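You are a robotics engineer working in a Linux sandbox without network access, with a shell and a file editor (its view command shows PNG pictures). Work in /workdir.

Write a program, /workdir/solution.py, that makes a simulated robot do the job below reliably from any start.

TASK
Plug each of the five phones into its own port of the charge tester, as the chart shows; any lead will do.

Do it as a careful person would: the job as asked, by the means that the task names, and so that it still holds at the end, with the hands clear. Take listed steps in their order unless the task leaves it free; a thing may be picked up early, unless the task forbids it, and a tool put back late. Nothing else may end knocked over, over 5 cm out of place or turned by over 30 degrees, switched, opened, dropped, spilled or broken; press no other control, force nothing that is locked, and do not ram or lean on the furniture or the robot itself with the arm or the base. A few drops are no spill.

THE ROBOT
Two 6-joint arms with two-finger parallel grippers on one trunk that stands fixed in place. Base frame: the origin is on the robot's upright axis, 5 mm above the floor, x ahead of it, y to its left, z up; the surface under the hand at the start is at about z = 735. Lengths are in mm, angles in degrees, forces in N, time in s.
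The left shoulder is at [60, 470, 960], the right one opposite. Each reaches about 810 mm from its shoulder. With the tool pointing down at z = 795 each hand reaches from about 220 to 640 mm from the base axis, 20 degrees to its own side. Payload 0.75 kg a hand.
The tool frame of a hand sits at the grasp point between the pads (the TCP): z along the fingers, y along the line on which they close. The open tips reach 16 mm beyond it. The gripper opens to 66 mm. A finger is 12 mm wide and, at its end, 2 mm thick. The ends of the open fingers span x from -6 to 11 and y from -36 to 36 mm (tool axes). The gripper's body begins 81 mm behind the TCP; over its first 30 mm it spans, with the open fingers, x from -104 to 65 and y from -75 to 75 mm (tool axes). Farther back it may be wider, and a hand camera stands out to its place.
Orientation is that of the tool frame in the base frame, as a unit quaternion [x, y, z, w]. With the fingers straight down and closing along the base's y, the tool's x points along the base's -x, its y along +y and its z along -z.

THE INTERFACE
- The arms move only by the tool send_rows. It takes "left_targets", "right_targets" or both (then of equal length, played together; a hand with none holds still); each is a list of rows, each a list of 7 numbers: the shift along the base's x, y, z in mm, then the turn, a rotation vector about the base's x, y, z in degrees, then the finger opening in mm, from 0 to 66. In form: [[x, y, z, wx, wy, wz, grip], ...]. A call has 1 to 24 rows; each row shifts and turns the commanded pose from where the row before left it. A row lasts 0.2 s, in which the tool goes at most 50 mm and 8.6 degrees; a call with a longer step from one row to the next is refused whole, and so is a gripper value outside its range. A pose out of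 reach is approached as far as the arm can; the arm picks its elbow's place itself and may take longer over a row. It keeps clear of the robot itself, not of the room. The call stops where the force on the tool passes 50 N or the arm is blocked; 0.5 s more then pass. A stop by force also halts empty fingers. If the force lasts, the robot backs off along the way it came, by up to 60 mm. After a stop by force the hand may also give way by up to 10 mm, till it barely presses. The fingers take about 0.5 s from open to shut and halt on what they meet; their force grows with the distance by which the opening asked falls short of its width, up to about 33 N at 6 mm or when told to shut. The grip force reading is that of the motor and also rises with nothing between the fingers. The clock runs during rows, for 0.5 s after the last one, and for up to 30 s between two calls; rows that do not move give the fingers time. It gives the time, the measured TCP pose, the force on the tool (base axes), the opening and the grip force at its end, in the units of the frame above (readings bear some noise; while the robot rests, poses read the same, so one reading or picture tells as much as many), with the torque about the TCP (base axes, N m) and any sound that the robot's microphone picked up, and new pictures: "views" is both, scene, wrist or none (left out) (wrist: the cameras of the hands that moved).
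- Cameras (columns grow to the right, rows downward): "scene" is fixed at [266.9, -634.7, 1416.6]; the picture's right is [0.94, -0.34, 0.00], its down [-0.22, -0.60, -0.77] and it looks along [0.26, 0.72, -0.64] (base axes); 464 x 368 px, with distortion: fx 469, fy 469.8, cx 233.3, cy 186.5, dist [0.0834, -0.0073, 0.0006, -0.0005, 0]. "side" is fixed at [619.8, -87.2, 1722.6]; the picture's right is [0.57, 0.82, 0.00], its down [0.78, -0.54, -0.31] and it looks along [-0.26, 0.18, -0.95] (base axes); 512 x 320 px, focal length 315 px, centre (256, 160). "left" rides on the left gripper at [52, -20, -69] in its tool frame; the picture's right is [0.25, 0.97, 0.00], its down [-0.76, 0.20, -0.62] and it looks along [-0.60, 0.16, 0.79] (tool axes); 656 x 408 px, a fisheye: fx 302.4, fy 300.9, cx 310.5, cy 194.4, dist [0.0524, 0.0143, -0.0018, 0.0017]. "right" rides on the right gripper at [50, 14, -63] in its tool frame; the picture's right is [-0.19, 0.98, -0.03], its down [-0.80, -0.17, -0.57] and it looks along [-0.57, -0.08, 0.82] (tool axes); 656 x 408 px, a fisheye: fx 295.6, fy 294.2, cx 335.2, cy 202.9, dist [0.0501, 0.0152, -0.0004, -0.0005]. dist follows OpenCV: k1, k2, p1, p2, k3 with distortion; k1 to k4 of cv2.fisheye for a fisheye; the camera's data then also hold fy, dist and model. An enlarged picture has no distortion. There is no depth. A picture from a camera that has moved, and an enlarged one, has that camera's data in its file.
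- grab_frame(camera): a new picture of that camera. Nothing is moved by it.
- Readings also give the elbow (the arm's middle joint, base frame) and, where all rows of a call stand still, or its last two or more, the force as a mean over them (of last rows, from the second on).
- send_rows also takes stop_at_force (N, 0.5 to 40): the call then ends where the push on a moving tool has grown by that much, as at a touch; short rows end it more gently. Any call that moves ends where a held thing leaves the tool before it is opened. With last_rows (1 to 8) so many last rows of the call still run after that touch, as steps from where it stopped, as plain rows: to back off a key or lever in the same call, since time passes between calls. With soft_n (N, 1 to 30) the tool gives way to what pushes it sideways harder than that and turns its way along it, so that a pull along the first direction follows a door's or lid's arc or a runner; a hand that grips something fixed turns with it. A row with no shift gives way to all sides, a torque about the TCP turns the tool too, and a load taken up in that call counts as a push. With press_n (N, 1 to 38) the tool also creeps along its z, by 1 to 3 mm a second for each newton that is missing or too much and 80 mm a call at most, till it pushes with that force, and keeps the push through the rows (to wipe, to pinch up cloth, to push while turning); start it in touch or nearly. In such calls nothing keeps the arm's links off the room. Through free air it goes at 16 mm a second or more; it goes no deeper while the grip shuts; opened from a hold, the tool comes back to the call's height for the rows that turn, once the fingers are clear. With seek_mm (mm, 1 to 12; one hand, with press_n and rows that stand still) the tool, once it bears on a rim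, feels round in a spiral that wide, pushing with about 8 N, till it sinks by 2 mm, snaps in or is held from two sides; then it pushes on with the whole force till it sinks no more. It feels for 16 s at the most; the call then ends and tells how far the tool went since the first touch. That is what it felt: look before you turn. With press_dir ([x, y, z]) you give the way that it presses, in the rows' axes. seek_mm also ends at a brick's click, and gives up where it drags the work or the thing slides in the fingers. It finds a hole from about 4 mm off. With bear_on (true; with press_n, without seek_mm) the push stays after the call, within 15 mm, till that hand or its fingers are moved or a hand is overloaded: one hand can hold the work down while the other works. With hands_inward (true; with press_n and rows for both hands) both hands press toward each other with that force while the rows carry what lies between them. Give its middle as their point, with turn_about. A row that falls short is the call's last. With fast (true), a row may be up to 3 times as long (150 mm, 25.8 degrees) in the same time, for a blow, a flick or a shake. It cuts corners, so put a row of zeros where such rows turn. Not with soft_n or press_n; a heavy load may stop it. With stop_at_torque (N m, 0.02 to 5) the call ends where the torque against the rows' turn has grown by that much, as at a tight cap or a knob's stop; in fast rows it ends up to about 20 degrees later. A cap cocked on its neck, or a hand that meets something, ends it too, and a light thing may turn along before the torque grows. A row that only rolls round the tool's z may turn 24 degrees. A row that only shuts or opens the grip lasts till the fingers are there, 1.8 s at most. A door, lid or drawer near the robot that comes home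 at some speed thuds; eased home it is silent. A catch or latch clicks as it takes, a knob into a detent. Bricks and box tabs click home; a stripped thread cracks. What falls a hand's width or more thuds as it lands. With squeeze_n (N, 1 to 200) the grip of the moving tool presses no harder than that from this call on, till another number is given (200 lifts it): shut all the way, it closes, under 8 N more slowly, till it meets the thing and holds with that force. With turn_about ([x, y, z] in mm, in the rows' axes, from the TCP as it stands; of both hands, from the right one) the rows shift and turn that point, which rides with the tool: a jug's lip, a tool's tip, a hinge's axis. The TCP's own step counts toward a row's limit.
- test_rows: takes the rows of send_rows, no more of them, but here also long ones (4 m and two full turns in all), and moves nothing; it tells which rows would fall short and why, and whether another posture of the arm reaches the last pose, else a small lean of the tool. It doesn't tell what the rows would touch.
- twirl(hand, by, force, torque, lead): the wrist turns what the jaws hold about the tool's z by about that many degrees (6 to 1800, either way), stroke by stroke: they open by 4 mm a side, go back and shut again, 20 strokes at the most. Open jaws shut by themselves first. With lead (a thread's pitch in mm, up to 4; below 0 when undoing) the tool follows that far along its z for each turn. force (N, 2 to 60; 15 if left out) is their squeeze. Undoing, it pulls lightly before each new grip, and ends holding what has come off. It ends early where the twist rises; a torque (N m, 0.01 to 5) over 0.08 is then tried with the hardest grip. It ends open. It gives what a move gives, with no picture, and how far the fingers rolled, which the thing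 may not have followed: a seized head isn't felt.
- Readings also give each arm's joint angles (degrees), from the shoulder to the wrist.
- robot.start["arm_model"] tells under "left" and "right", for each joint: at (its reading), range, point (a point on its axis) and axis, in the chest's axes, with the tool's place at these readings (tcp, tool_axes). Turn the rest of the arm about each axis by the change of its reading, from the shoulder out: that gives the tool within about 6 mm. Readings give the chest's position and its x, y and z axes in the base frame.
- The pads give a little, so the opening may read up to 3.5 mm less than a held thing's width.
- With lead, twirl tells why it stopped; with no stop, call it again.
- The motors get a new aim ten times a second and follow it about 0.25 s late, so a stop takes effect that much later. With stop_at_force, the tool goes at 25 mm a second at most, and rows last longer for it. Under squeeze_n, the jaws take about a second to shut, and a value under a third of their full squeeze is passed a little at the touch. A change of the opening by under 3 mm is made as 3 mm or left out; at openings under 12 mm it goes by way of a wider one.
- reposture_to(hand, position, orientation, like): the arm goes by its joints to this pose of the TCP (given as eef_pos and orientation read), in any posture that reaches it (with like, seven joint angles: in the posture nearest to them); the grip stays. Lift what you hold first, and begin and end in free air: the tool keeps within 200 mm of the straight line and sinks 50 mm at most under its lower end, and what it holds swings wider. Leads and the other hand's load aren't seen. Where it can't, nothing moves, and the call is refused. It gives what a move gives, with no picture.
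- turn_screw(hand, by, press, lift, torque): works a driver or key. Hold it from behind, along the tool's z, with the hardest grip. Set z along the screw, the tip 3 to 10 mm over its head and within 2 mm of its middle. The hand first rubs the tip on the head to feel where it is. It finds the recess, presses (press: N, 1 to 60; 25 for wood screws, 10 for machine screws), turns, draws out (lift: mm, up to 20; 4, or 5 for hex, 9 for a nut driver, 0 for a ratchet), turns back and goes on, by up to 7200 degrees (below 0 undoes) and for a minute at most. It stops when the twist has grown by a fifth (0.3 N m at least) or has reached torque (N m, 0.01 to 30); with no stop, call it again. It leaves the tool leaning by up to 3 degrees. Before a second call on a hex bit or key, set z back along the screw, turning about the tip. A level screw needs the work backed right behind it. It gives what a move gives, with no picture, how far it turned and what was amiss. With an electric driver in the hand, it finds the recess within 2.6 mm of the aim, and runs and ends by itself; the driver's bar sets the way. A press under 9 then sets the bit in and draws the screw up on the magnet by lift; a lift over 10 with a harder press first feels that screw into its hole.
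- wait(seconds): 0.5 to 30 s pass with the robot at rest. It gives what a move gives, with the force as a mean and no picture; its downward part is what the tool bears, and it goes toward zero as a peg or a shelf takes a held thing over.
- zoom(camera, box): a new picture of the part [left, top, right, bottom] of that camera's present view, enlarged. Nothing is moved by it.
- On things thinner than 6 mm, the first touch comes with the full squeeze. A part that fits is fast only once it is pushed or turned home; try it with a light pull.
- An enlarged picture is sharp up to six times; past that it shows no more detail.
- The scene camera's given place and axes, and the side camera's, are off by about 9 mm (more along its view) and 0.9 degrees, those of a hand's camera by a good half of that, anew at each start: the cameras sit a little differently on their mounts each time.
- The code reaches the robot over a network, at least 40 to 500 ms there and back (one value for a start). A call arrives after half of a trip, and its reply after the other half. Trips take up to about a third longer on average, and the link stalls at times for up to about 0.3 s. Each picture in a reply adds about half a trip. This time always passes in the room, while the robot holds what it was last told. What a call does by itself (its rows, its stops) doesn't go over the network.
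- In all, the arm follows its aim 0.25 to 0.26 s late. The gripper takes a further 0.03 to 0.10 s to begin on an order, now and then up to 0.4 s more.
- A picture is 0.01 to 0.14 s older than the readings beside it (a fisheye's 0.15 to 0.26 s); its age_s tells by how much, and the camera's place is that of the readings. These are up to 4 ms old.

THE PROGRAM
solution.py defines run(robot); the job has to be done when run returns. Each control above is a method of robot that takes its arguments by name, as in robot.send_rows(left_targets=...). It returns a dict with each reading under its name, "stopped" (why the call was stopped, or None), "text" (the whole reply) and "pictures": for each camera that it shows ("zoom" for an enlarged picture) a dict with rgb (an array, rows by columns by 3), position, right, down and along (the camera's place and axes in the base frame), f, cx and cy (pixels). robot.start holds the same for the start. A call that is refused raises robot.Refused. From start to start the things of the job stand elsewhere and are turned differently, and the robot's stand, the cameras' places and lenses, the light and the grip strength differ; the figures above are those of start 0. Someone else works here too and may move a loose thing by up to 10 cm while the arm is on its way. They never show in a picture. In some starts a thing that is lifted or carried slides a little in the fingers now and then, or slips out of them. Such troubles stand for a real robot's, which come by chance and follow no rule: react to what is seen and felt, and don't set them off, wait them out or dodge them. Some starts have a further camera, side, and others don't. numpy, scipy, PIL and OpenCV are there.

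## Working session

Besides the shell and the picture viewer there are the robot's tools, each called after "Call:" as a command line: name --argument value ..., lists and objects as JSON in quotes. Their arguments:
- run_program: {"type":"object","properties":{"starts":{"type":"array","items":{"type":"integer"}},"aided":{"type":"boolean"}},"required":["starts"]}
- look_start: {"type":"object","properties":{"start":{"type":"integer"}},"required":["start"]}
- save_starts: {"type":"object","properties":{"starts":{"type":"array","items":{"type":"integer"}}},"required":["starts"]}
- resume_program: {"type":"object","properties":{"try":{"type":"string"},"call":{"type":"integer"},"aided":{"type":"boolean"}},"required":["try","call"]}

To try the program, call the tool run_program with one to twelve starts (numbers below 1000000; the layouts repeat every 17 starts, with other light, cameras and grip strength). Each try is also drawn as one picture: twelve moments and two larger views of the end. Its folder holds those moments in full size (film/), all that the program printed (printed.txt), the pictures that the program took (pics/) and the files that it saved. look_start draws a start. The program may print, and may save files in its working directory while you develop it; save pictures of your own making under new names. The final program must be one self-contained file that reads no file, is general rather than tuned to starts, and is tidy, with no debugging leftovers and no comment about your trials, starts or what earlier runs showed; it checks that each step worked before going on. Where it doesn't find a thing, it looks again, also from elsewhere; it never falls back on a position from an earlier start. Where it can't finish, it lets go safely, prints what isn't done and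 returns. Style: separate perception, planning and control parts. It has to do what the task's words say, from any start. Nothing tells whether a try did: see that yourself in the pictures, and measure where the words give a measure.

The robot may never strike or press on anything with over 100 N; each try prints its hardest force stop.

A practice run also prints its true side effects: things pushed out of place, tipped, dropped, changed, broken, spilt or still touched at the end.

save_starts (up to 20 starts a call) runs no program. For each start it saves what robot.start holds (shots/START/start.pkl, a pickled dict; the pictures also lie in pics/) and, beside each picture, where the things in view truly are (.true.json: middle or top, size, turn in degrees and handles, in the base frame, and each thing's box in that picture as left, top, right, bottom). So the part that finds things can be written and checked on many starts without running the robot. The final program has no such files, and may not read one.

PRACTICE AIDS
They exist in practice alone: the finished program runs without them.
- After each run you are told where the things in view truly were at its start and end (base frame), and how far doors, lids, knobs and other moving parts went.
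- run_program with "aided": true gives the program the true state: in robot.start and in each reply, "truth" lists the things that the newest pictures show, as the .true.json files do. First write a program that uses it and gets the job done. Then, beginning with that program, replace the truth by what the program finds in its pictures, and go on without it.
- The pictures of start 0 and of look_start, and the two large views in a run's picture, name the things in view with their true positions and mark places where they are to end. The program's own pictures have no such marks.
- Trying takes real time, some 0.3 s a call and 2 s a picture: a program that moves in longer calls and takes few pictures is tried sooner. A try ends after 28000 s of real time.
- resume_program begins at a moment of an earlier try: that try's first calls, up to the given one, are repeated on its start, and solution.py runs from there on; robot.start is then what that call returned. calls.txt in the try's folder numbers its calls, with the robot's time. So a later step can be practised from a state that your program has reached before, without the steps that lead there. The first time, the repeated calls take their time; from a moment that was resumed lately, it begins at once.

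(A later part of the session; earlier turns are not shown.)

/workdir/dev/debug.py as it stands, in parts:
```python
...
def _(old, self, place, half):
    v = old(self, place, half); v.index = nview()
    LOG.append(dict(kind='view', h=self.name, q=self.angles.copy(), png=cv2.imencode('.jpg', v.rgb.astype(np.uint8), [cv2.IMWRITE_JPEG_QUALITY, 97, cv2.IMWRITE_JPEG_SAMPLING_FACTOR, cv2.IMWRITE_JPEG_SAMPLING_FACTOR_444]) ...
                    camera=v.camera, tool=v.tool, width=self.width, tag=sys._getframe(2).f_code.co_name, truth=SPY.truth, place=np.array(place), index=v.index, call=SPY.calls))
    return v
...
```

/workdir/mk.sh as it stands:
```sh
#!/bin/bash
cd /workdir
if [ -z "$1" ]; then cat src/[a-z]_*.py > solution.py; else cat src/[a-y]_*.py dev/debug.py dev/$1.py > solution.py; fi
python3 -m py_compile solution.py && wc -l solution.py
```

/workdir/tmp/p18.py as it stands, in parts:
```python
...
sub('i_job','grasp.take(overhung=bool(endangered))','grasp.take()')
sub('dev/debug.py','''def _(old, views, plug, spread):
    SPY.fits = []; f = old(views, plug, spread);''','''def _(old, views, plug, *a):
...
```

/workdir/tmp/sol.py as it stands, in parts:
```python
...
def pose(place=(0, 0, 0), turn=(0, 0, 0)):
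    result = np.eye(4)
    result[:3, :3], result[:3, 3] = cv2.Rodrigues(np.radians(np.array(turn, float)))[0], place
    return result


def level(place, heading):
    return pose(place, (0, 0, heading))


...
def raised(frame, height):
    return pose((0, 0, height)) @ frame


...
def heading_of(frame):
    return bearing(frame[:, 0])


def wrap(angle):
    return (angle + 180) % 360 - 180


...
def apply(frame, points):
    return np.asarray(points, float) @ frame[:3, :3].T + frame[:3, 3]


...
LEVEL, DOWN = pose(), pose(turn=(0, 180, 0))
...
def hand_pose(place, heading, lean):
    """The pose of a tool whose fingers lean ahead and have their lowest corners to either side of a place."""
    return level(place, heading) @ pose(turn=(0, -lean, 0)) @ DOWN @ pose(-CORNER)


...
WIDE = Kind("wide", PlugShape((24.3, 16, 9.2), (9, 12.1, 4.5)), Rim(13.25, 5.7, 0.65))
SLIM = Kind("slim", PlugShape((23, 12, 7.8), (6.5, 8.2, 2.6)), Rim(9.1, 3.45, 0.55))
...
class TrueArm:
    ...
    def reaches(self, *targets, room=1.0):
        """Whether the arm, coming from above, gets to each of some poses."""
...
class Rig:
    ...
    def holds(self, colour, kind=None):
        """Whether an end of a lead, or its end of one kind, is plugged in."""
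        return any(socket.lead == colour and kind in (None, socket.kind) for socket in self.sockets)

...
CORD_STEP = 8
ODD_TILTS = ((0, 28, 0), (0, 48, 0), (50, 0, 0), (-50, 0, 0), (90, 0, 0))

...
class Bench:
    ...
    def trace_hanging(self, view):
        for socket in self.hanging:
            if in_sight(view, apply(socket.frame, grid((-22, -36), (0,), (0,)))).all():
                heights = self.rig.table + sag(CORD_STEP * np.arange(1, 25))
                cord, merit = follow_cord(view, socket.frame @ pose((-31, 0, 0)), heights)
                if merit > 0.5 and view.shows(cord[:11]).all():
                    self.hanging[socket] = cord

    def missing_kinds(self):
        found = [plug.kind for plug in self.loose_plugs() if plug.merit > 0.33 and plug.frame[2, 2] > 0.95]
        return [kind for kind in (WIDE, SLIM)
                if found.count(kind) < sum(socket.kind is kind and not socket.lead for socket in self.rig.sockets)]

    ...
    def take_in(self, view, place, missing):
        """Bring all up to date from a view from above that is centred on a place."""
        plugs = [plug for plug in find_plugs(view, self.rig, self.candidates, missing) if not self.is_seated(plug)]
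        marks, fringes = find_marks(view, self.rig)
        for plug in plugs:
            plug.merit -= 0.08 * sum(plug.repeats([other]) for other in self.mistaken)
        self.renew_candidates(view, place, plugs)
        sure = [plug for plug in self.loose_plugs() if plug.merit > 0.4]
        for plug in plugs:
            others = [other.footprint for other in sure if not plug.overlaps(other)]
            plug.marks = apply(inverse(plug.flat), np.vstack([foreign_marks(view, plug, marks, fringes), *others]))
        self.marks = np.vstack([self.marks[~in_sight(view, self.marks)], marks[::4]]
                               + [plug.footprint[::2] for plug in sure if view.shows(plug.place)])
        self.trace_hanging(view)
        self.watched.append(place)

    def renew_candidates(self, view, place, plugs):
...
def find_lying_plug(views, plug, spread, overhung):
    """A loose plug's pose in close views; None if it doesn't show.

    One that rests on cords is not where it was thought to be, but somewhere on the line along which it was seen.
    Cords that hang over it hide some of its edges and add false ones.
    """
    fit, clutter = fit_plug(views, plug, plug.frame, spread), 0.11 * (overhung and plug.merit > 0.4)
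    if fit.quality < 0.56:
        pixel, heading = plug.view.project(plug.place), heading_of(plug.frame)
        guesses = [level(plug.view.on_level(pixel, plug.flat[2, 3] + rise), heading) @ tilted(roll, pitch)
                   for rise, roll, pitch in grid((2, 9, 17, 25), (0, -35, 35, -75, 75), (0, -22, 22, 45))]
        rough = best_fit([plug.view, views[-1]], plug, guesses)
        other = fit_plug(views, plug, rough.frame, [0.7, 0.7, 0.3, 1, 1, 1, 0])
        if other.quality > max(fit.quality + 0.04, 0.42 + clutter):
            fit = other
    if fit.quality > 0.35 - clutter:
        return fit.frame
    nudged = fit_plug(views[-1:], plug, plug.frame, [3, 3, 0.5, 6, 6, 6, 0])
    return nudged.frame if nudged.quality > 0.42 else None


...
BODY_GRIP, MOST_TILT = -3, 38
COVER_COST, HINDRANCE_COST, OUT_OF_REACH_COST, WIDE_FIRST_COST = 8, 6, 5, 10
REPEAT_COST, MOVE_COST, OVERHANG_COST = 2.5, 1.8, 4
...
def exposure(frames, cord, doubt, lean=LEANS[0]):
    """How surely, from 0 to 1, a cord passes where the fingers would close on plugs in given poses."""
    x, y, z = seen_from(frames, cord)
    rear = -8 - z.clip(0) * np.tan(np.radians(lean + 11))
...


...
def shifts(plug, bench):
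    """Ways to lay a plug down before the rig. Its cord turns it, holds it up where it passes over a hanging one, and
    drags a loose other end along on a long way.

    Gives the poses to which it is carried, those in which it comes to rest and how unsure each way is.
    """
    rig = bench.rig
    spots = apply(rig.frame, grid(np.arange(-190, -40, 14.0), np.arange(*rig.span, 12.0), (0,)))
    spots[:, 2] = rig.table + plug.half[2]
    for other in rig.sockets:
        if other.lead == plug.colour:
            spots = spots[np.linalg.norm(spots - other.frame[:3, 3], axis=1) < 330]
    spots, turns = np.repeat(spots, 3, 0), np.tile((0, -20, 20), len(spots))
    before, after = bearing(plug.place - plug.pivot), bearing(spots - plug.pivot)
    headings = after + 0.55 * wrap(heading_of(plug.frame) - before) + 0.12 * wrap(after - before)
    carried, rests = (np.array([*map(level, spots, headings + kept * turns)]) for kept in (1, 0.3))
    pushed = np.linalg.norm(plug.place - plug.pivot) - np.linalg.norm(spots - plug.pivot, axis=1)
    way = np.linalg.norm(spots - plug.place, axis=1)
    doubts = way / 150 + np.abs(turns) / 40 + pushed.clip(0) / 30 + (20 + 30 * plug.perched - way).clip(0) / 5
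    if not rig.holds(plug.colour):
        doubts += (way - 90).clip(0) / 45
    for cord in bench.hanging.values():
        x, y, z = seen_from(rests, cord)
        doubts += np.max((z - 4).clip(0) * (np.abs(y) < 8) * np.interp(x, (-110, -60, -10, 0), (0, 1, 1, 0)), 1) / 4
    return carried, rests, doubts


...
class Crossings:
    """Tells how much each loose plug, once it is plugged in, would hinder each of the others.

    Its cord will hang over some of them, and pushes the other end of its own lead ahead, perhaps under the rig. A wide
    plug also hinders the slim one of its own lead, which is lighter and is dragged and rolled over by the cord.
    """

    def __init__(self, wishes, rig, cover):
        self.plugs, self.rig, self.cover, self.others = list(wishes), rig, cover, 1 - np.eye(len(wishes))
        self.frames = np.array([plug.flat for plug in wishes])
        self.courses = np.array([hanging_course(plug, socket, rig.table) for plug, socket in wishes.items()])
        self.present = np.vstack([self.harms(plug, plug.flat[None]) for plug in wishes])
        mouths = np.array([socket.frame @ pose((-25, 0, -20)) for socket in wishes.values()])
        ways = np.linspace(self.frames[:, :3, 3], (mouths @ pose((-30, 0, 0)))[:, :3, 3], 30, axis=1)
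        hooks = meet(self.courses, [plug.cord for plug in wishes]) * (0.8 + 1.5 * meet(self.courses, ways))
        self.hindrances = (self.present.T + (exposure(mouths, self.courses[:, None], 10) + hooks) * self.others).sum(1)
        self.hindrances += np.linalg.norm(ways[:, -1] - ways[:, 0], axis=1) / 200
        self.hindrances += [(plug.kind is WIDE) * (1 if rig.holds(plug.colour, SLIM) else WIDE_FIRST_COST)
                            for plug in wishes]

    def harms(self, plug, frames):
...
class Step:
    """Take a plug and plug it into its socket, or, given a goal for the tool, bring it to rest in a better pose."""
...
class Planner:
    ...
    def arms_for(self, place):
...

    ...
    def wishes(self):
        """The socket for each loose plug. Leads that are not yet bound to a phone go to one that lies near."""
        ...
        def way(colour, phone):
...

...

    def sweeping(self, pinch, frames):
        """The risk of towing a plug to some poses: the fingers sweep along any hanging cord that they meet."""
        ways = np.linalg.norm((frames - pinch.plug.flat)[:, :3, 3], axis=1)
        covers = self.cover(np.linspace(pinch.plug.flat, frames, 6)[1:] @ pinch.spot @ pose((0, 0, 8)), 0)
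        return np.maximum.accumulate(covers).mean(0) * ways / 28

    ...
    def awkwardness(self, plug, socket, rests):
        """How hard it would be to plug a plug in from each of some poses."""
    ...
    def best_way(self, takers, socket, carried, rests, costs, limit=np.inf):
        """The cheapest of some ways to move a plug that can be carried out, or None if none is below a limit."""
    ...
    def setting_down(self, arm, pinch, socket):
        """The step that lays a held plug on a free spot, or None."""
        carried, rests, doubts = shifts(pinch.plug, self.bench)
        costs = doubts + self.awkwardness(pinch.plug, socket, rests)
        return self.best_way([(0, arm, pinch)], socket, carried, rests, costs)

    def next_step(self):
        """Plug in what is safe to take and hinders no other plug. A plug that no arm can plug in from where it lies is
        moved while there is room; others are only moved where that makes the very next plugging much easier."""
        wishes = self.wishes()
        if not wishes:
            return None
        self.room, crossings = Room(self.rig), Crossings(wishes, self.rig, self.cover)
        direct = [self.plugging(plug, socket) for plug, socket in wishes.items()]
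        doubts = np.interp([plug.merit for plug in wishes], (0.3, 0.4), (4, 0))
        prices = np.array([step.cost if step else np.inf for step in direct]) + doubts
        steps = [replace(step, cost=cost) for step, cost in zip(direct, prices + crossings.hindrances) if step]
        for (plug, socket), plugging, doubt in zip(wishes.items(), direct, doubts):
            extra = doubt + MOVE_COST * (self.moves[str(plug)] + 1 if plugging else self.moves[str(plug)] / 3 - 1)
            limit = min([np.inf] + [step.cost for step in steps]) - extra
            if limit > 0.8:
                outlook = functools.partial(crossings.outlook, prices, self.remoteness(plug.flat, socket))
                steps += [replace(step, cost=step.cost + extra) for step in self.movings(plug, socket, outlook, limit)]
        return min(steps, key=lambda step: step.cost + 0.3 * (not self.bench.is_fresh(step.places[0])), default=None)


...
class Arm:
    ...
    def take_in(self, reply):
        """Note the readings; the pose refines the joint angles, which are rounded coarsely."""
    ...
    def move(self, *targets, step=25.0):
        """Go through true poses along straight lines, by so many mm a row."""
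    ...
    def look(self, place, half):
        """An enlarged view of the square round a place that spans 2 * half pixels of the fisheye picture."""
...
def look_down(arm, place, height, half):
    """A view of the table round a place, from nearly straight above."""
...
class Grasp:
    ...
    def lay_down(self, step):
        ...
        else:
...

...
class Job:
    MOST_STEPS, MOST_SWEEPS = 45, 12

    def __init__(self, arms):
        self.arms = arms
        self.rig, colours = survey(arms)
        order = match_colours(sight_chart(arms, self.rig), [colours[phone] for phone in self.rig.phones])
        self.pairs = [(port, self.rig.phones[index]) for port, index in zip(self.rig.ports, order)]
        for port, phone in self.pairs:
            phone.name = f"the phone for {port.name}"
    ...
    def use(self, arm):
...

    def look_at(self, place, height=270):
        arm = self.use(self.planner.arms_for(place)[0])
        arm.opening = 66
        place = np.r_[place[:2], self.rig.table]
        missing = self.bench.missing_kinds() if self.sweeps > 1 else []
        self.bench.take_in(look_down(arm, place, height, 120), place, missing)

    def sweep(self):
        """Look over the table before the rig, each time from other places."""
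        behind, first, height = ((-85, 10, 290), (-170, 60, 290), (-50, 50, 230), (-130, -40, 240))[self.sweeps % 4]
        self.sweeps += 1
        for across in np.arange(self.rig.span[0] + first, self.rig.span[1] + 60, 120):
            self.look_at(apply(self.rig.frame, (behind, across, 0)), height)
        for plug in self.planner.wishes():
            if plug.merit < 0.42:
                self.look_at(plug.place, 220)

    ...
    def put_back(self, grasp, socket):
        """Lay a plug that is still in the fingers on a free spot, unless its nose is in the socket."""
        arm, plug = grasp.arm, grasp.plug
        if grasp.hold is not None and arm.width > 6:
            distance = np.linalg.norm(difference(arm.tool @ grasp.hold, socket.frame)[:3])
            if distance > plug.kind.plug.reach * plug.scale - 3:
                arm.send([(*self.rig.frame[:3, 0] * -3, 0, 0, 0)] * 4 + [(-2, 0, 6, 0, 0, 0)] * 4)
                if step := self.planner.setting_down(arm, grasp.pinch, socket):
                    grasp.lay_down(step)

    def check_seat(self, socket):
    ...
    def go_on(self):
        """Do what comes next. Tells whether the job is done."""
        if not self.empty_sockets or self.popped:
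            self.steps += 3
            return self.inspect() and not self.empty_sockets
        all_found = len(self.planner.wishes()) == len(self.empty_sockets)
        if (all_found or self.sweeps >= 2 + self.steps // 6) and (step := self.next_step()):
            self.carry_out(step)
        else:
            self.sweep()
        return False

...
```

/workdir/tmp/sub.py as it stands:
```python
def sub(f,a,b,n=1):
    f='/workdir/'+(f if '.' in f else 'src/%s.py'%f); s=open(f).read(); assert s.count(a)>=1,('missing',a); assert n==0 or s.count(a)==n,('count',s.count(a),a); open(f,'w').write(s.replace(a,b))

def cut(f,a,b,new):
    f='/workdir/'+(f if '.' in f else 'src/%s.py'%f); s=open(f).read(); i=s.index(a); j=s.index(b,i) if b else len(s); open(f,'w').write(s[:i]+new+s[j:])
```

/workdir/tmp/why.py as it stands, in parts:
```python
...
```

```bash
cd /workdir && sed -n 1,125p src/f_arm.py; sed -n '/^def look_down/,$p' src/g_survey.py
```

```text
# ======================================================================================================================
# Control: one arm with its gripper and camera
# ======================================================================================================================

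def camera_pose(picture):
    frame = pose(picture["position"])
    frame[:3, :3] = Rotation.from_matrix(np.array([picture[key] for key in ("right", "down", "along")]).T).as_matrix()
    return frame


class Arm:
    """Moves a tool to true poses, making up for the sag and the friction of the soft joints."""
    STIFFNESS = np.radians([66, 265, 227, 78, 37, 10.4])
    FRICTION = np.array([0.135, 0.2, 0.48, 0.3, 0.26, 0.28])
    FRICTION_BY_LOAD = np.array([0, 0.08, 0, 0, 0, 0])
    SAG_BY_LOAD = np.array([0, 0.145, 0.15, 0.8, 0.3, 0])

    def __init__(self, robot, name):
        self.robot, self.name, self.side = robot, name, 1 if name == "left" else -1
        self.chain = Chain(robot.start["arm_model"][name], np.round(robot.start["chest position"]))
        self.model, self.heard = TrueArm(self.chain), ""
        self.take_in(robot.start)
        self.command, self.opening, self.parked = self.reading, 66.0, False
        self.learnt = np.zeros((2, 6))
        self.lens = robot.grab_frame(camera=name)["pictures"][name]
        self.given_mount = self.mount = inverse(self.reading) @ camera_pose(self.lens)

    def take_in(self, reply):
        """Note the readings; the pose refines the joint angles, which are rounded coarsely."""
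        self.reading = pose(reply[self.name + "_eef_pos"])
        self.reading[:3, :3] = Rotation.from_quat(reply[self.name + "_orientation"]).as_matrix()
        angles = np.array(reply[self.name + "_joint angles"])[Chain.JOINTS]
        self.angles = self.refined(angles, self.reading)
        self.width = reply[self.name + "_gripper_width"]
        self.force = np.linalg.norm(reply[self.name + "_contact_force"])
        self.heard += "".join(line for line in reply["text"].splitlines() if line.startswith("heard"))

    def refined(self, angles, *readings):
        trust = len(readings) / np.repeat([0.12, 0.06], 3) ** 2
        error = np.mean([difference(reading, self.chain.forward(angles)) for reading in readings], 0)
        jacobian = self.chain.jacobian(angles)
        weighted = jacobian.T * trust
        return angles + np.linalg.solve(weighted @ jacobian + np.eye(6) / 0.03 ** 2, weighted @ error)

    @property
    def tool(self):
        return self.model.tool(self.angles)

    @property
    def aim(self):
        """The joint angles that the motors are told to hold."""
        aim = self.chain.solve(self.command, self.angles)
        return self.angles if aim is None else aim

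    def lead(self, angles, direction):
        """How far each motor's aim has to lie ahead of its joint while that moves in a given direction."""
        load = self.chain.weight(angles)
        friction = self.FRICTION + self.FRICTION_BY_LOAD * np.abs(load) + self.learnt[1]
        return direction * friction - self.SAG_BY_LOAD * load + self.learnt[0]

    def give_up(self, reason):
        """The robot has dropped its command and holds the arm where it is."""
        self.command = self.chain.forward(self.angles + self.lead(self.angles, 0))
        raise Stopped(f"the {self.name} arm {reason}")

    def order(self, control, **arguments):
        try:
            reply = control(**arguments)
        except self.robot.Refused as refusal:
            raise Trouble(f"the {self.name} arm refused to move: {refusal}") from refusal
        self.take_in(reply)
        if reply["stopped"]:
            self.give_up(f"was {reply['stopped']}")

    def send(self, rows):
        self.parked = False
        for first in range(0, len(rows), 24):
            part = [[*map(float, row), float(self.opening)] for row in rows[first:first + 24]]
            self.order(self.robot.send_rows, **{self.name + "_targets": part})
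            for row in part:
                place = self.command[:3, 3] + row[:3]
                self.command = pose(turn=row[3:6]) @ self.command
                self.command[:3, 3] = place

    def drive(self, aims, rest=3):
        """Give the motors one aim after another, then let the arm settle."""
        frames = [self.command] + [self.chain.forward(aim) for aim in aims]
        rows = []
        for before, after in zip(frames, frames[1:]):
            row = difference(after, before)
            count = int(max(np.linalg.norm(row[:3]) / 45, np.linalg.norm(row[3:]) / 8)) + 1
            rows += [row / count] * count
        self.send(rows + [np.zeros(6)] * rest)

    def move(self, *targets, step=25.0):
        """Go through true poses along straight lines, by so many mm a row."""
        path = self.model.path(self.angles, targets, step)
        if path is None:
            raise Trouble(f"the {self.name} arm cannot reach")
        aims, lead, before = [], self.aim - self.angles, self.angles
        travel = np.zeros(6)
        for angles in path:
            change = angles - before
            travel = np.where(change * travel > 0, travel + change, change)
            lead = np.where(np.abs(travel) > 0.03, self.lead(angles, np.sign(travel)), lead)
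            aims.append(angles + lead)
            before = angles
        self.drive(aims)
        if np.linalg.norm(difference(self.tool, targets[-1])) > 15:
            self.give_up("did not get where it was sent")
        miss = np.clip(path[-1] - self.angles, -0.3, 0.3) * (np.abs(travel) > 0.3)
        self.learnt += 0.15 * np.array([miss, miss * np.sign(travel)])

    def grip(self, opening):
        self.opening = opening
        self.send([np.zeros(6)] * 3)

    def park(self):
        """Rise, go aside and tell the robot the commanded pose afresh, since rows can only shift it."""
        rest = pose((340, self.side * 380, 1040)) @ DOWN
        self.send([(-5, self.side * 5, 25, 0, 0, 0)] * int(np.ceil((900 - self.tool[2, 3]) / 25)))
        if self.model.path(self.angles, [rest], 35):
            self.move(rest, step=35)
        self.order(self.robot.reposture_to, hand=self.name, position=rest[:3, 3].tolist(), orientation=[0, 1, 0, 0],
                   like=self.robot.start[self.name + "_joint angles"])
def look_down(arm, place, height, half):
    """A view of the table round a place, from nearly straight above."""
    for back, turn in itertools.product((0.3, 0.45, 0.6), (0, 25, 50, -30)):
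        heading = -arm.side * turn
        target = hand_pose(apply(level(place, heading), (45 - back * height, 0, height - 80)), heading, 0)
        if arm.model.reaches(target):
            arm.move(target)
            return arm.look(place, half)
    raise Trouble(f"the {arm.name} arm gets no view of {np.round(place)}")
```

```bash
cd /workdir/tmp && cat > p19.py <<'E'
from sub import *
sub('f_arm','''        """Go through true poses along straight lines, by so many mm a row."""
        path = self.model.path(self.angles, targets, step)
''','''        """Go through true poses along straight lines, by so many mm a row. If need be, the wrist turns the long way."""
        halfway = raised(pose((self.tool + targets[0])[:3, 3] / 2) @ DOWN, 20)
        path = self.model.path(self.angles, targets, step) or self.model.path(self.angles, (halfway, *targets), step)
''')
cut('g_survey','def look_down(',None,'''def overlook(arm, place, height):
    """The tool's pose from which its camera looks down on a place most steeply; None if the arm reaches none."""
    for back, turn in itertools.product((0.3, 0.45, 0.6, 0.8), (0, 25, 50, -30)):
        heading = -arm.side * turn
        target = hand_pose(apply(level(place, heading), (45 - back * height, 0, height - 80)), heading, 0)
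        if arm.model.reaches(target):
            return target
    return None


''')
cut('i_job','    def look_at(','    def sweep','''    def look_at(self, place, height=270):
        place, missing = np.r_[place[:2], self.rig.table], self.bench.missing_kinds() if self.sweeps > 1 else []
        self.bench.watched.append(place)
        for arm in self.planner.arms_for(place):
            if (stance := overlook(arm, place, height)) is not None:
                self.use(arm).opening = 66
                arm.move(stance)
                self.bench.take_in(arm.look(place, 120), place, missing)
                break

''')
sub('d_find','''        self.trace_hanging(view)
        self.watched.append(place)
''','''        self.trace_hanging(view)
''')
sub('dev/debug.py',"tag=sys._getframe(2).f_code.co_name,","tag=sys._getframe(2).f_code.co_name.replace('look_at', 'look_down'),")
sub('d_find','ODD_TILTS = ','SURE = 0.39\nODD_TILTS = ')
sub('d_find','if plug.merit > 0.33 and','if plug.merit > SURE and')
sub('d_find','plug.merit > 0.4]','plug.merit > SURE]')
sub('d_find','plug.merit > 0.4)','plug.merit > SURE)')
sub('i_job','all_found = len(self.planner.wishes()) == len(self.empty_sockets)','all_found = sum(plug.merit > SURE for plug in self.planner.wishes()) == len(self.empty_sockets)')
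sub('i_job','if plug.merit < 0.42:','if plug.merit < SURE + 0.05:')
sub('i_job','MOST_STEPS, MOST_SWEEPS = 45, 12','MOST_STEPS, MOST_SWEEPS = 60, 20')
sub('e_plan','(0.3, 0.4), (4, 0))','(SURE - 0.08, SURE + 0.04), (6, 0))')
sub('e_plan','''    if not rig.holds(plug.colour):
        doubts +=''','''    doubts += (np.abs(wrap(headings + turns - heading_of(plug.frame))) - 60).clip(0) / 25
    if not rig.holds(plug.colour):
        doubts +=''')
sub('e_plan','''        self.hindrances += [(plug.kind is WIDE) * (1 if rig.holds(plug.colour, SLIM) else WIDE_FIRST_COST)
                            for plug in wishes]
''','''        restless = np.array([not rig.holds(plug.colour, SLIM) for plug in wishes])
        early = (exposure(self.frames, self.courses[:, None], 100) * restless).max(1)
        self.hindrances += [plug.kind is WIDE for plug in wishes] * (1 + WIDE_EARLY_COST * (early + 0.7 * restless))
''')
sub('e_plan','WIDE_FIRST_COST = 8, 6, 5, 10','WIDE_EARLY_COST = 8, 6, 5, 7')
sub('e_plan','''A wide
    plug also hinders the slim one of its own lead, which is lighter and is dragged and rolled over by the cord.
''','''A wide
    plug had better wait for the slim ones: its own would be rolled over, and other leads move till theirs are in.
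''')
sub('e_plan','''        """The step that lays a held plug on a free spot, or None."""
        carried, rests, doubts = shifts(pinch.plug, self.bench)
        costs = doubts + self.awkwardness(pinch.plug, socket, rests)
        return self.best_way([(0, arm, pinch)], socket, carried, rests, costs)
''','''        """The step that lays a held plug on a free spot, or else where it was taken."""
        carried, rests, doubts = shifts(pinch.plug, self.bench)
        costs = doubts + self.awkwardness(pinch.plug, socket, rests)
        return (self.best_way([(0, arm, pinch)], socket, carried, rests, costs)
                or Step(0, arm, pinch, socket, pinch.landing, pinch.plug.frame))
''')
sub('i_job','''                if step := self.planner.setting_down(arm, grasp.pinch, socket):
                    grasp.lay_down(step)
''','''                grasp.lay_down(self.planner.setting_down(arm, grasp.pinch, socket))
''')
E
python3 p19.py; grep -n "look_down" ../src/*.py; cat t36.py; sed -n 30,60p sim.py
```

```text
from why import *
for run in sys.argv[1:]:
    pl,b,rig,l=planner_at(run,0); st,log=load(run); b.candidates=[]; b.marks=b.marks[:0]
    for x in log:
        if x['kind']=='step': break
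        if x['kind']=='view' and x['tag']=='look_down': b.take_in(logview(x),x['place'],[])
    print(run[9:],len(b.loose_plugs()),end=''); b.watched=[]; t=time.time()
    ims,out=play(b,pl,25,False)
    print('   ',' '.join('%s%s%s%.0f'%(dict(white='W',blue='B',black='K',green='G',purple='P')[s.pinch.plug.colour],s.pinch.plug.kind.name[0],'R'*bool(s.pinch.skew) if s.rest is None else '>'+s.pinch.part[0].upper(),s.cost) for s in out),'%.0fs'%(time.time()-t),flush=True)
        if not s: break
        out.append(s)
        if show: print(desc(s,rig),'%.1fs'%(time.time()-t))
        p=s.pinch.plug; pl.bind(p.colour,s.socket)
        if s.rest is None:
            s.socket.lead=p.colour; bench.hanging[s.socket]=hanging_course(p,s.socket,rig.table); bench.candidates=[c for c in bench.candidates if str(c)!=str(p)]
        else:
            pv=p.pivot; p.frame=s.rest; pl.moves[str(p)]+=1; pv=p.place+unit(pv-p.place)*180; p.cord=np.linspace(apply(p.frame,(-20,0,0)),pv,21)
        remark(bench)
    return ims,out
def remark(bench):
    def thick(c):
        d=np.linspace(c[:-1],c[1:],6).reshape(-1,3); return np.vstack([d+o for o in ((0,1.8,0),(0,-1.8,0))])*(1,1,0)+(0,0,bench.rig.table+2)
    L=bench.loose_plugs(); own={p:np.vstack([thick(p.cord),p.footprint]) for p in L}; H=[thick(c) for c in bench.hanging.values()]+[np.zeros((1,3))]
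    bench.marks=np.vstack(list(own.values())+H)
    for p in L: p.marks=apply(inverse(p.frame),np.vstack([own[q] for q in L if q is not p]+H))
def tile(ims,cols):
    ims=ims+[ims[0]*0]*(-len(ims)%cols); cv2.imwrite('/workdir/tmp/m.png',np.vstack([np.hstack([cv2.copyMakeBorder(i,1,1,1,1,0) for i in ims[r:r+cols]]) for r in range(0,len(ims),cols)]))
if __name__=='__main__':
    st,log,rig,arms,pairs=setup(sys.argv[1]); bench=Bench(rig)
    for l in log:
        if l['kind']=='view' and l['tag']=='look_down' and l['index']<=int(sys.argv[2]): bench.take_in(logview(l),l['width'],l['place'])
    print([(str(p),round(p.merit,2)) for p in bench.loose_plugs()]); bench.watched=[]
    tile(play(bench,Planner(arms,rig,bench,pairs))[0],3)
```

```bash
cd /workdir/tmp && python3 -c "import lib"; (timeout 560 python3 t36.py 034_start{176,177,178,179,180,181} > o1.txt 2>&1 & timeout 560 python3 t36.py 034_start{182,183,184,185,190,191} > o2.txt 2>&1; wait); cat o1.txt o2.txt
```

```text
176 10    Pw>B3 Ps0 Ws3 Bs5 Bw>B5 Ks2 Gs6 Gw1 Pw2 KwR3 Bw2 WwR5 26s
177 10    Ww>B4 Ws0 Bw>B4 Bs1 Ks4 Ps5 Pw>B5 Gs3 Gw1 Kw1 Bw2 Pw2 Ww2 21s
178 10    Ps1 Gs0 Ww>B5 Ws2 Bs7 Bw>B6 Ks2 Bw2 Gw>B4 Pw1 Gw1 Kw1 Ww2 13s
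179 10    Ps0 Pw>B2 Gs0 Ws4 Bw>B6 Bs2 Ks5 Gw1 Kw2 Bw2 Pw2 Ww>B5 Ww4 17s
180 10    Ws2 Ps>C6 Ps3 Pw>B4 Gs3 Gw8 Bs>B8 Ks1 Kw1 Ww>B2 Pw2 Bw>B6 Bs2 Ww2 Bw2 25s
181 10    Pw>C2 Ps0 Ww>B4 Ws0 Pw>B6 Gs4 Bs7 Ks>B7 Ks4 Gw4 Kw2 Pw2 Ww2 Bw2 27s
182 10    Gs1 Pw>B4 Ps0 Ww>B5 Ws3 Gw6 Bw>C6 Bs2 Ks4 Kw2 Bw2 Pw2 Ww>B4 Ww1 29s
183 10    Pw>B4 Ps0 Gs2 Bw>B6 WsR2 Bs4 Ks6 Gw>B5 Pw2 Gw1 Kw2 Bw2 Ww2 20s
184 10    Gs0 Ps0 Ws>B6 Bs2 Ww>B6 Ws0 Gw9 Bw>B9 Kw>B7 Ks1 Kw2 Bw2 Pw2 Ww>B12 Ww2 25s
185 10    Ps3 Ww>B3 Ws0 Pw>B5 GsR4 Bs6 Gw7 Bw>B8 Ks2 Kw1 Bw2 Pw2 Ww3 27s
190 10    Ww>C3 Ps>C2 Ws2 Pw>B4 Ps0 Bs4 Bw>B5 Ks1 Pw>B7 Gs1 Kw>B4 Bw2 Ww3 Gw>B5 Kw1 Pw3 Gw2 24s
191 10    Ps0 Pw>B4 Gs2 Ks5 Gw2 Kw1 Pw3 Ws7 Bw>B8 Bs4 Bw2 Ww>C2 Ww2 14s
```

```bash
cd /workdir && ./mk.sh e12 && python3 -c "import solution" && cp -r src src_v10
```

```text
2462 solution.py
```

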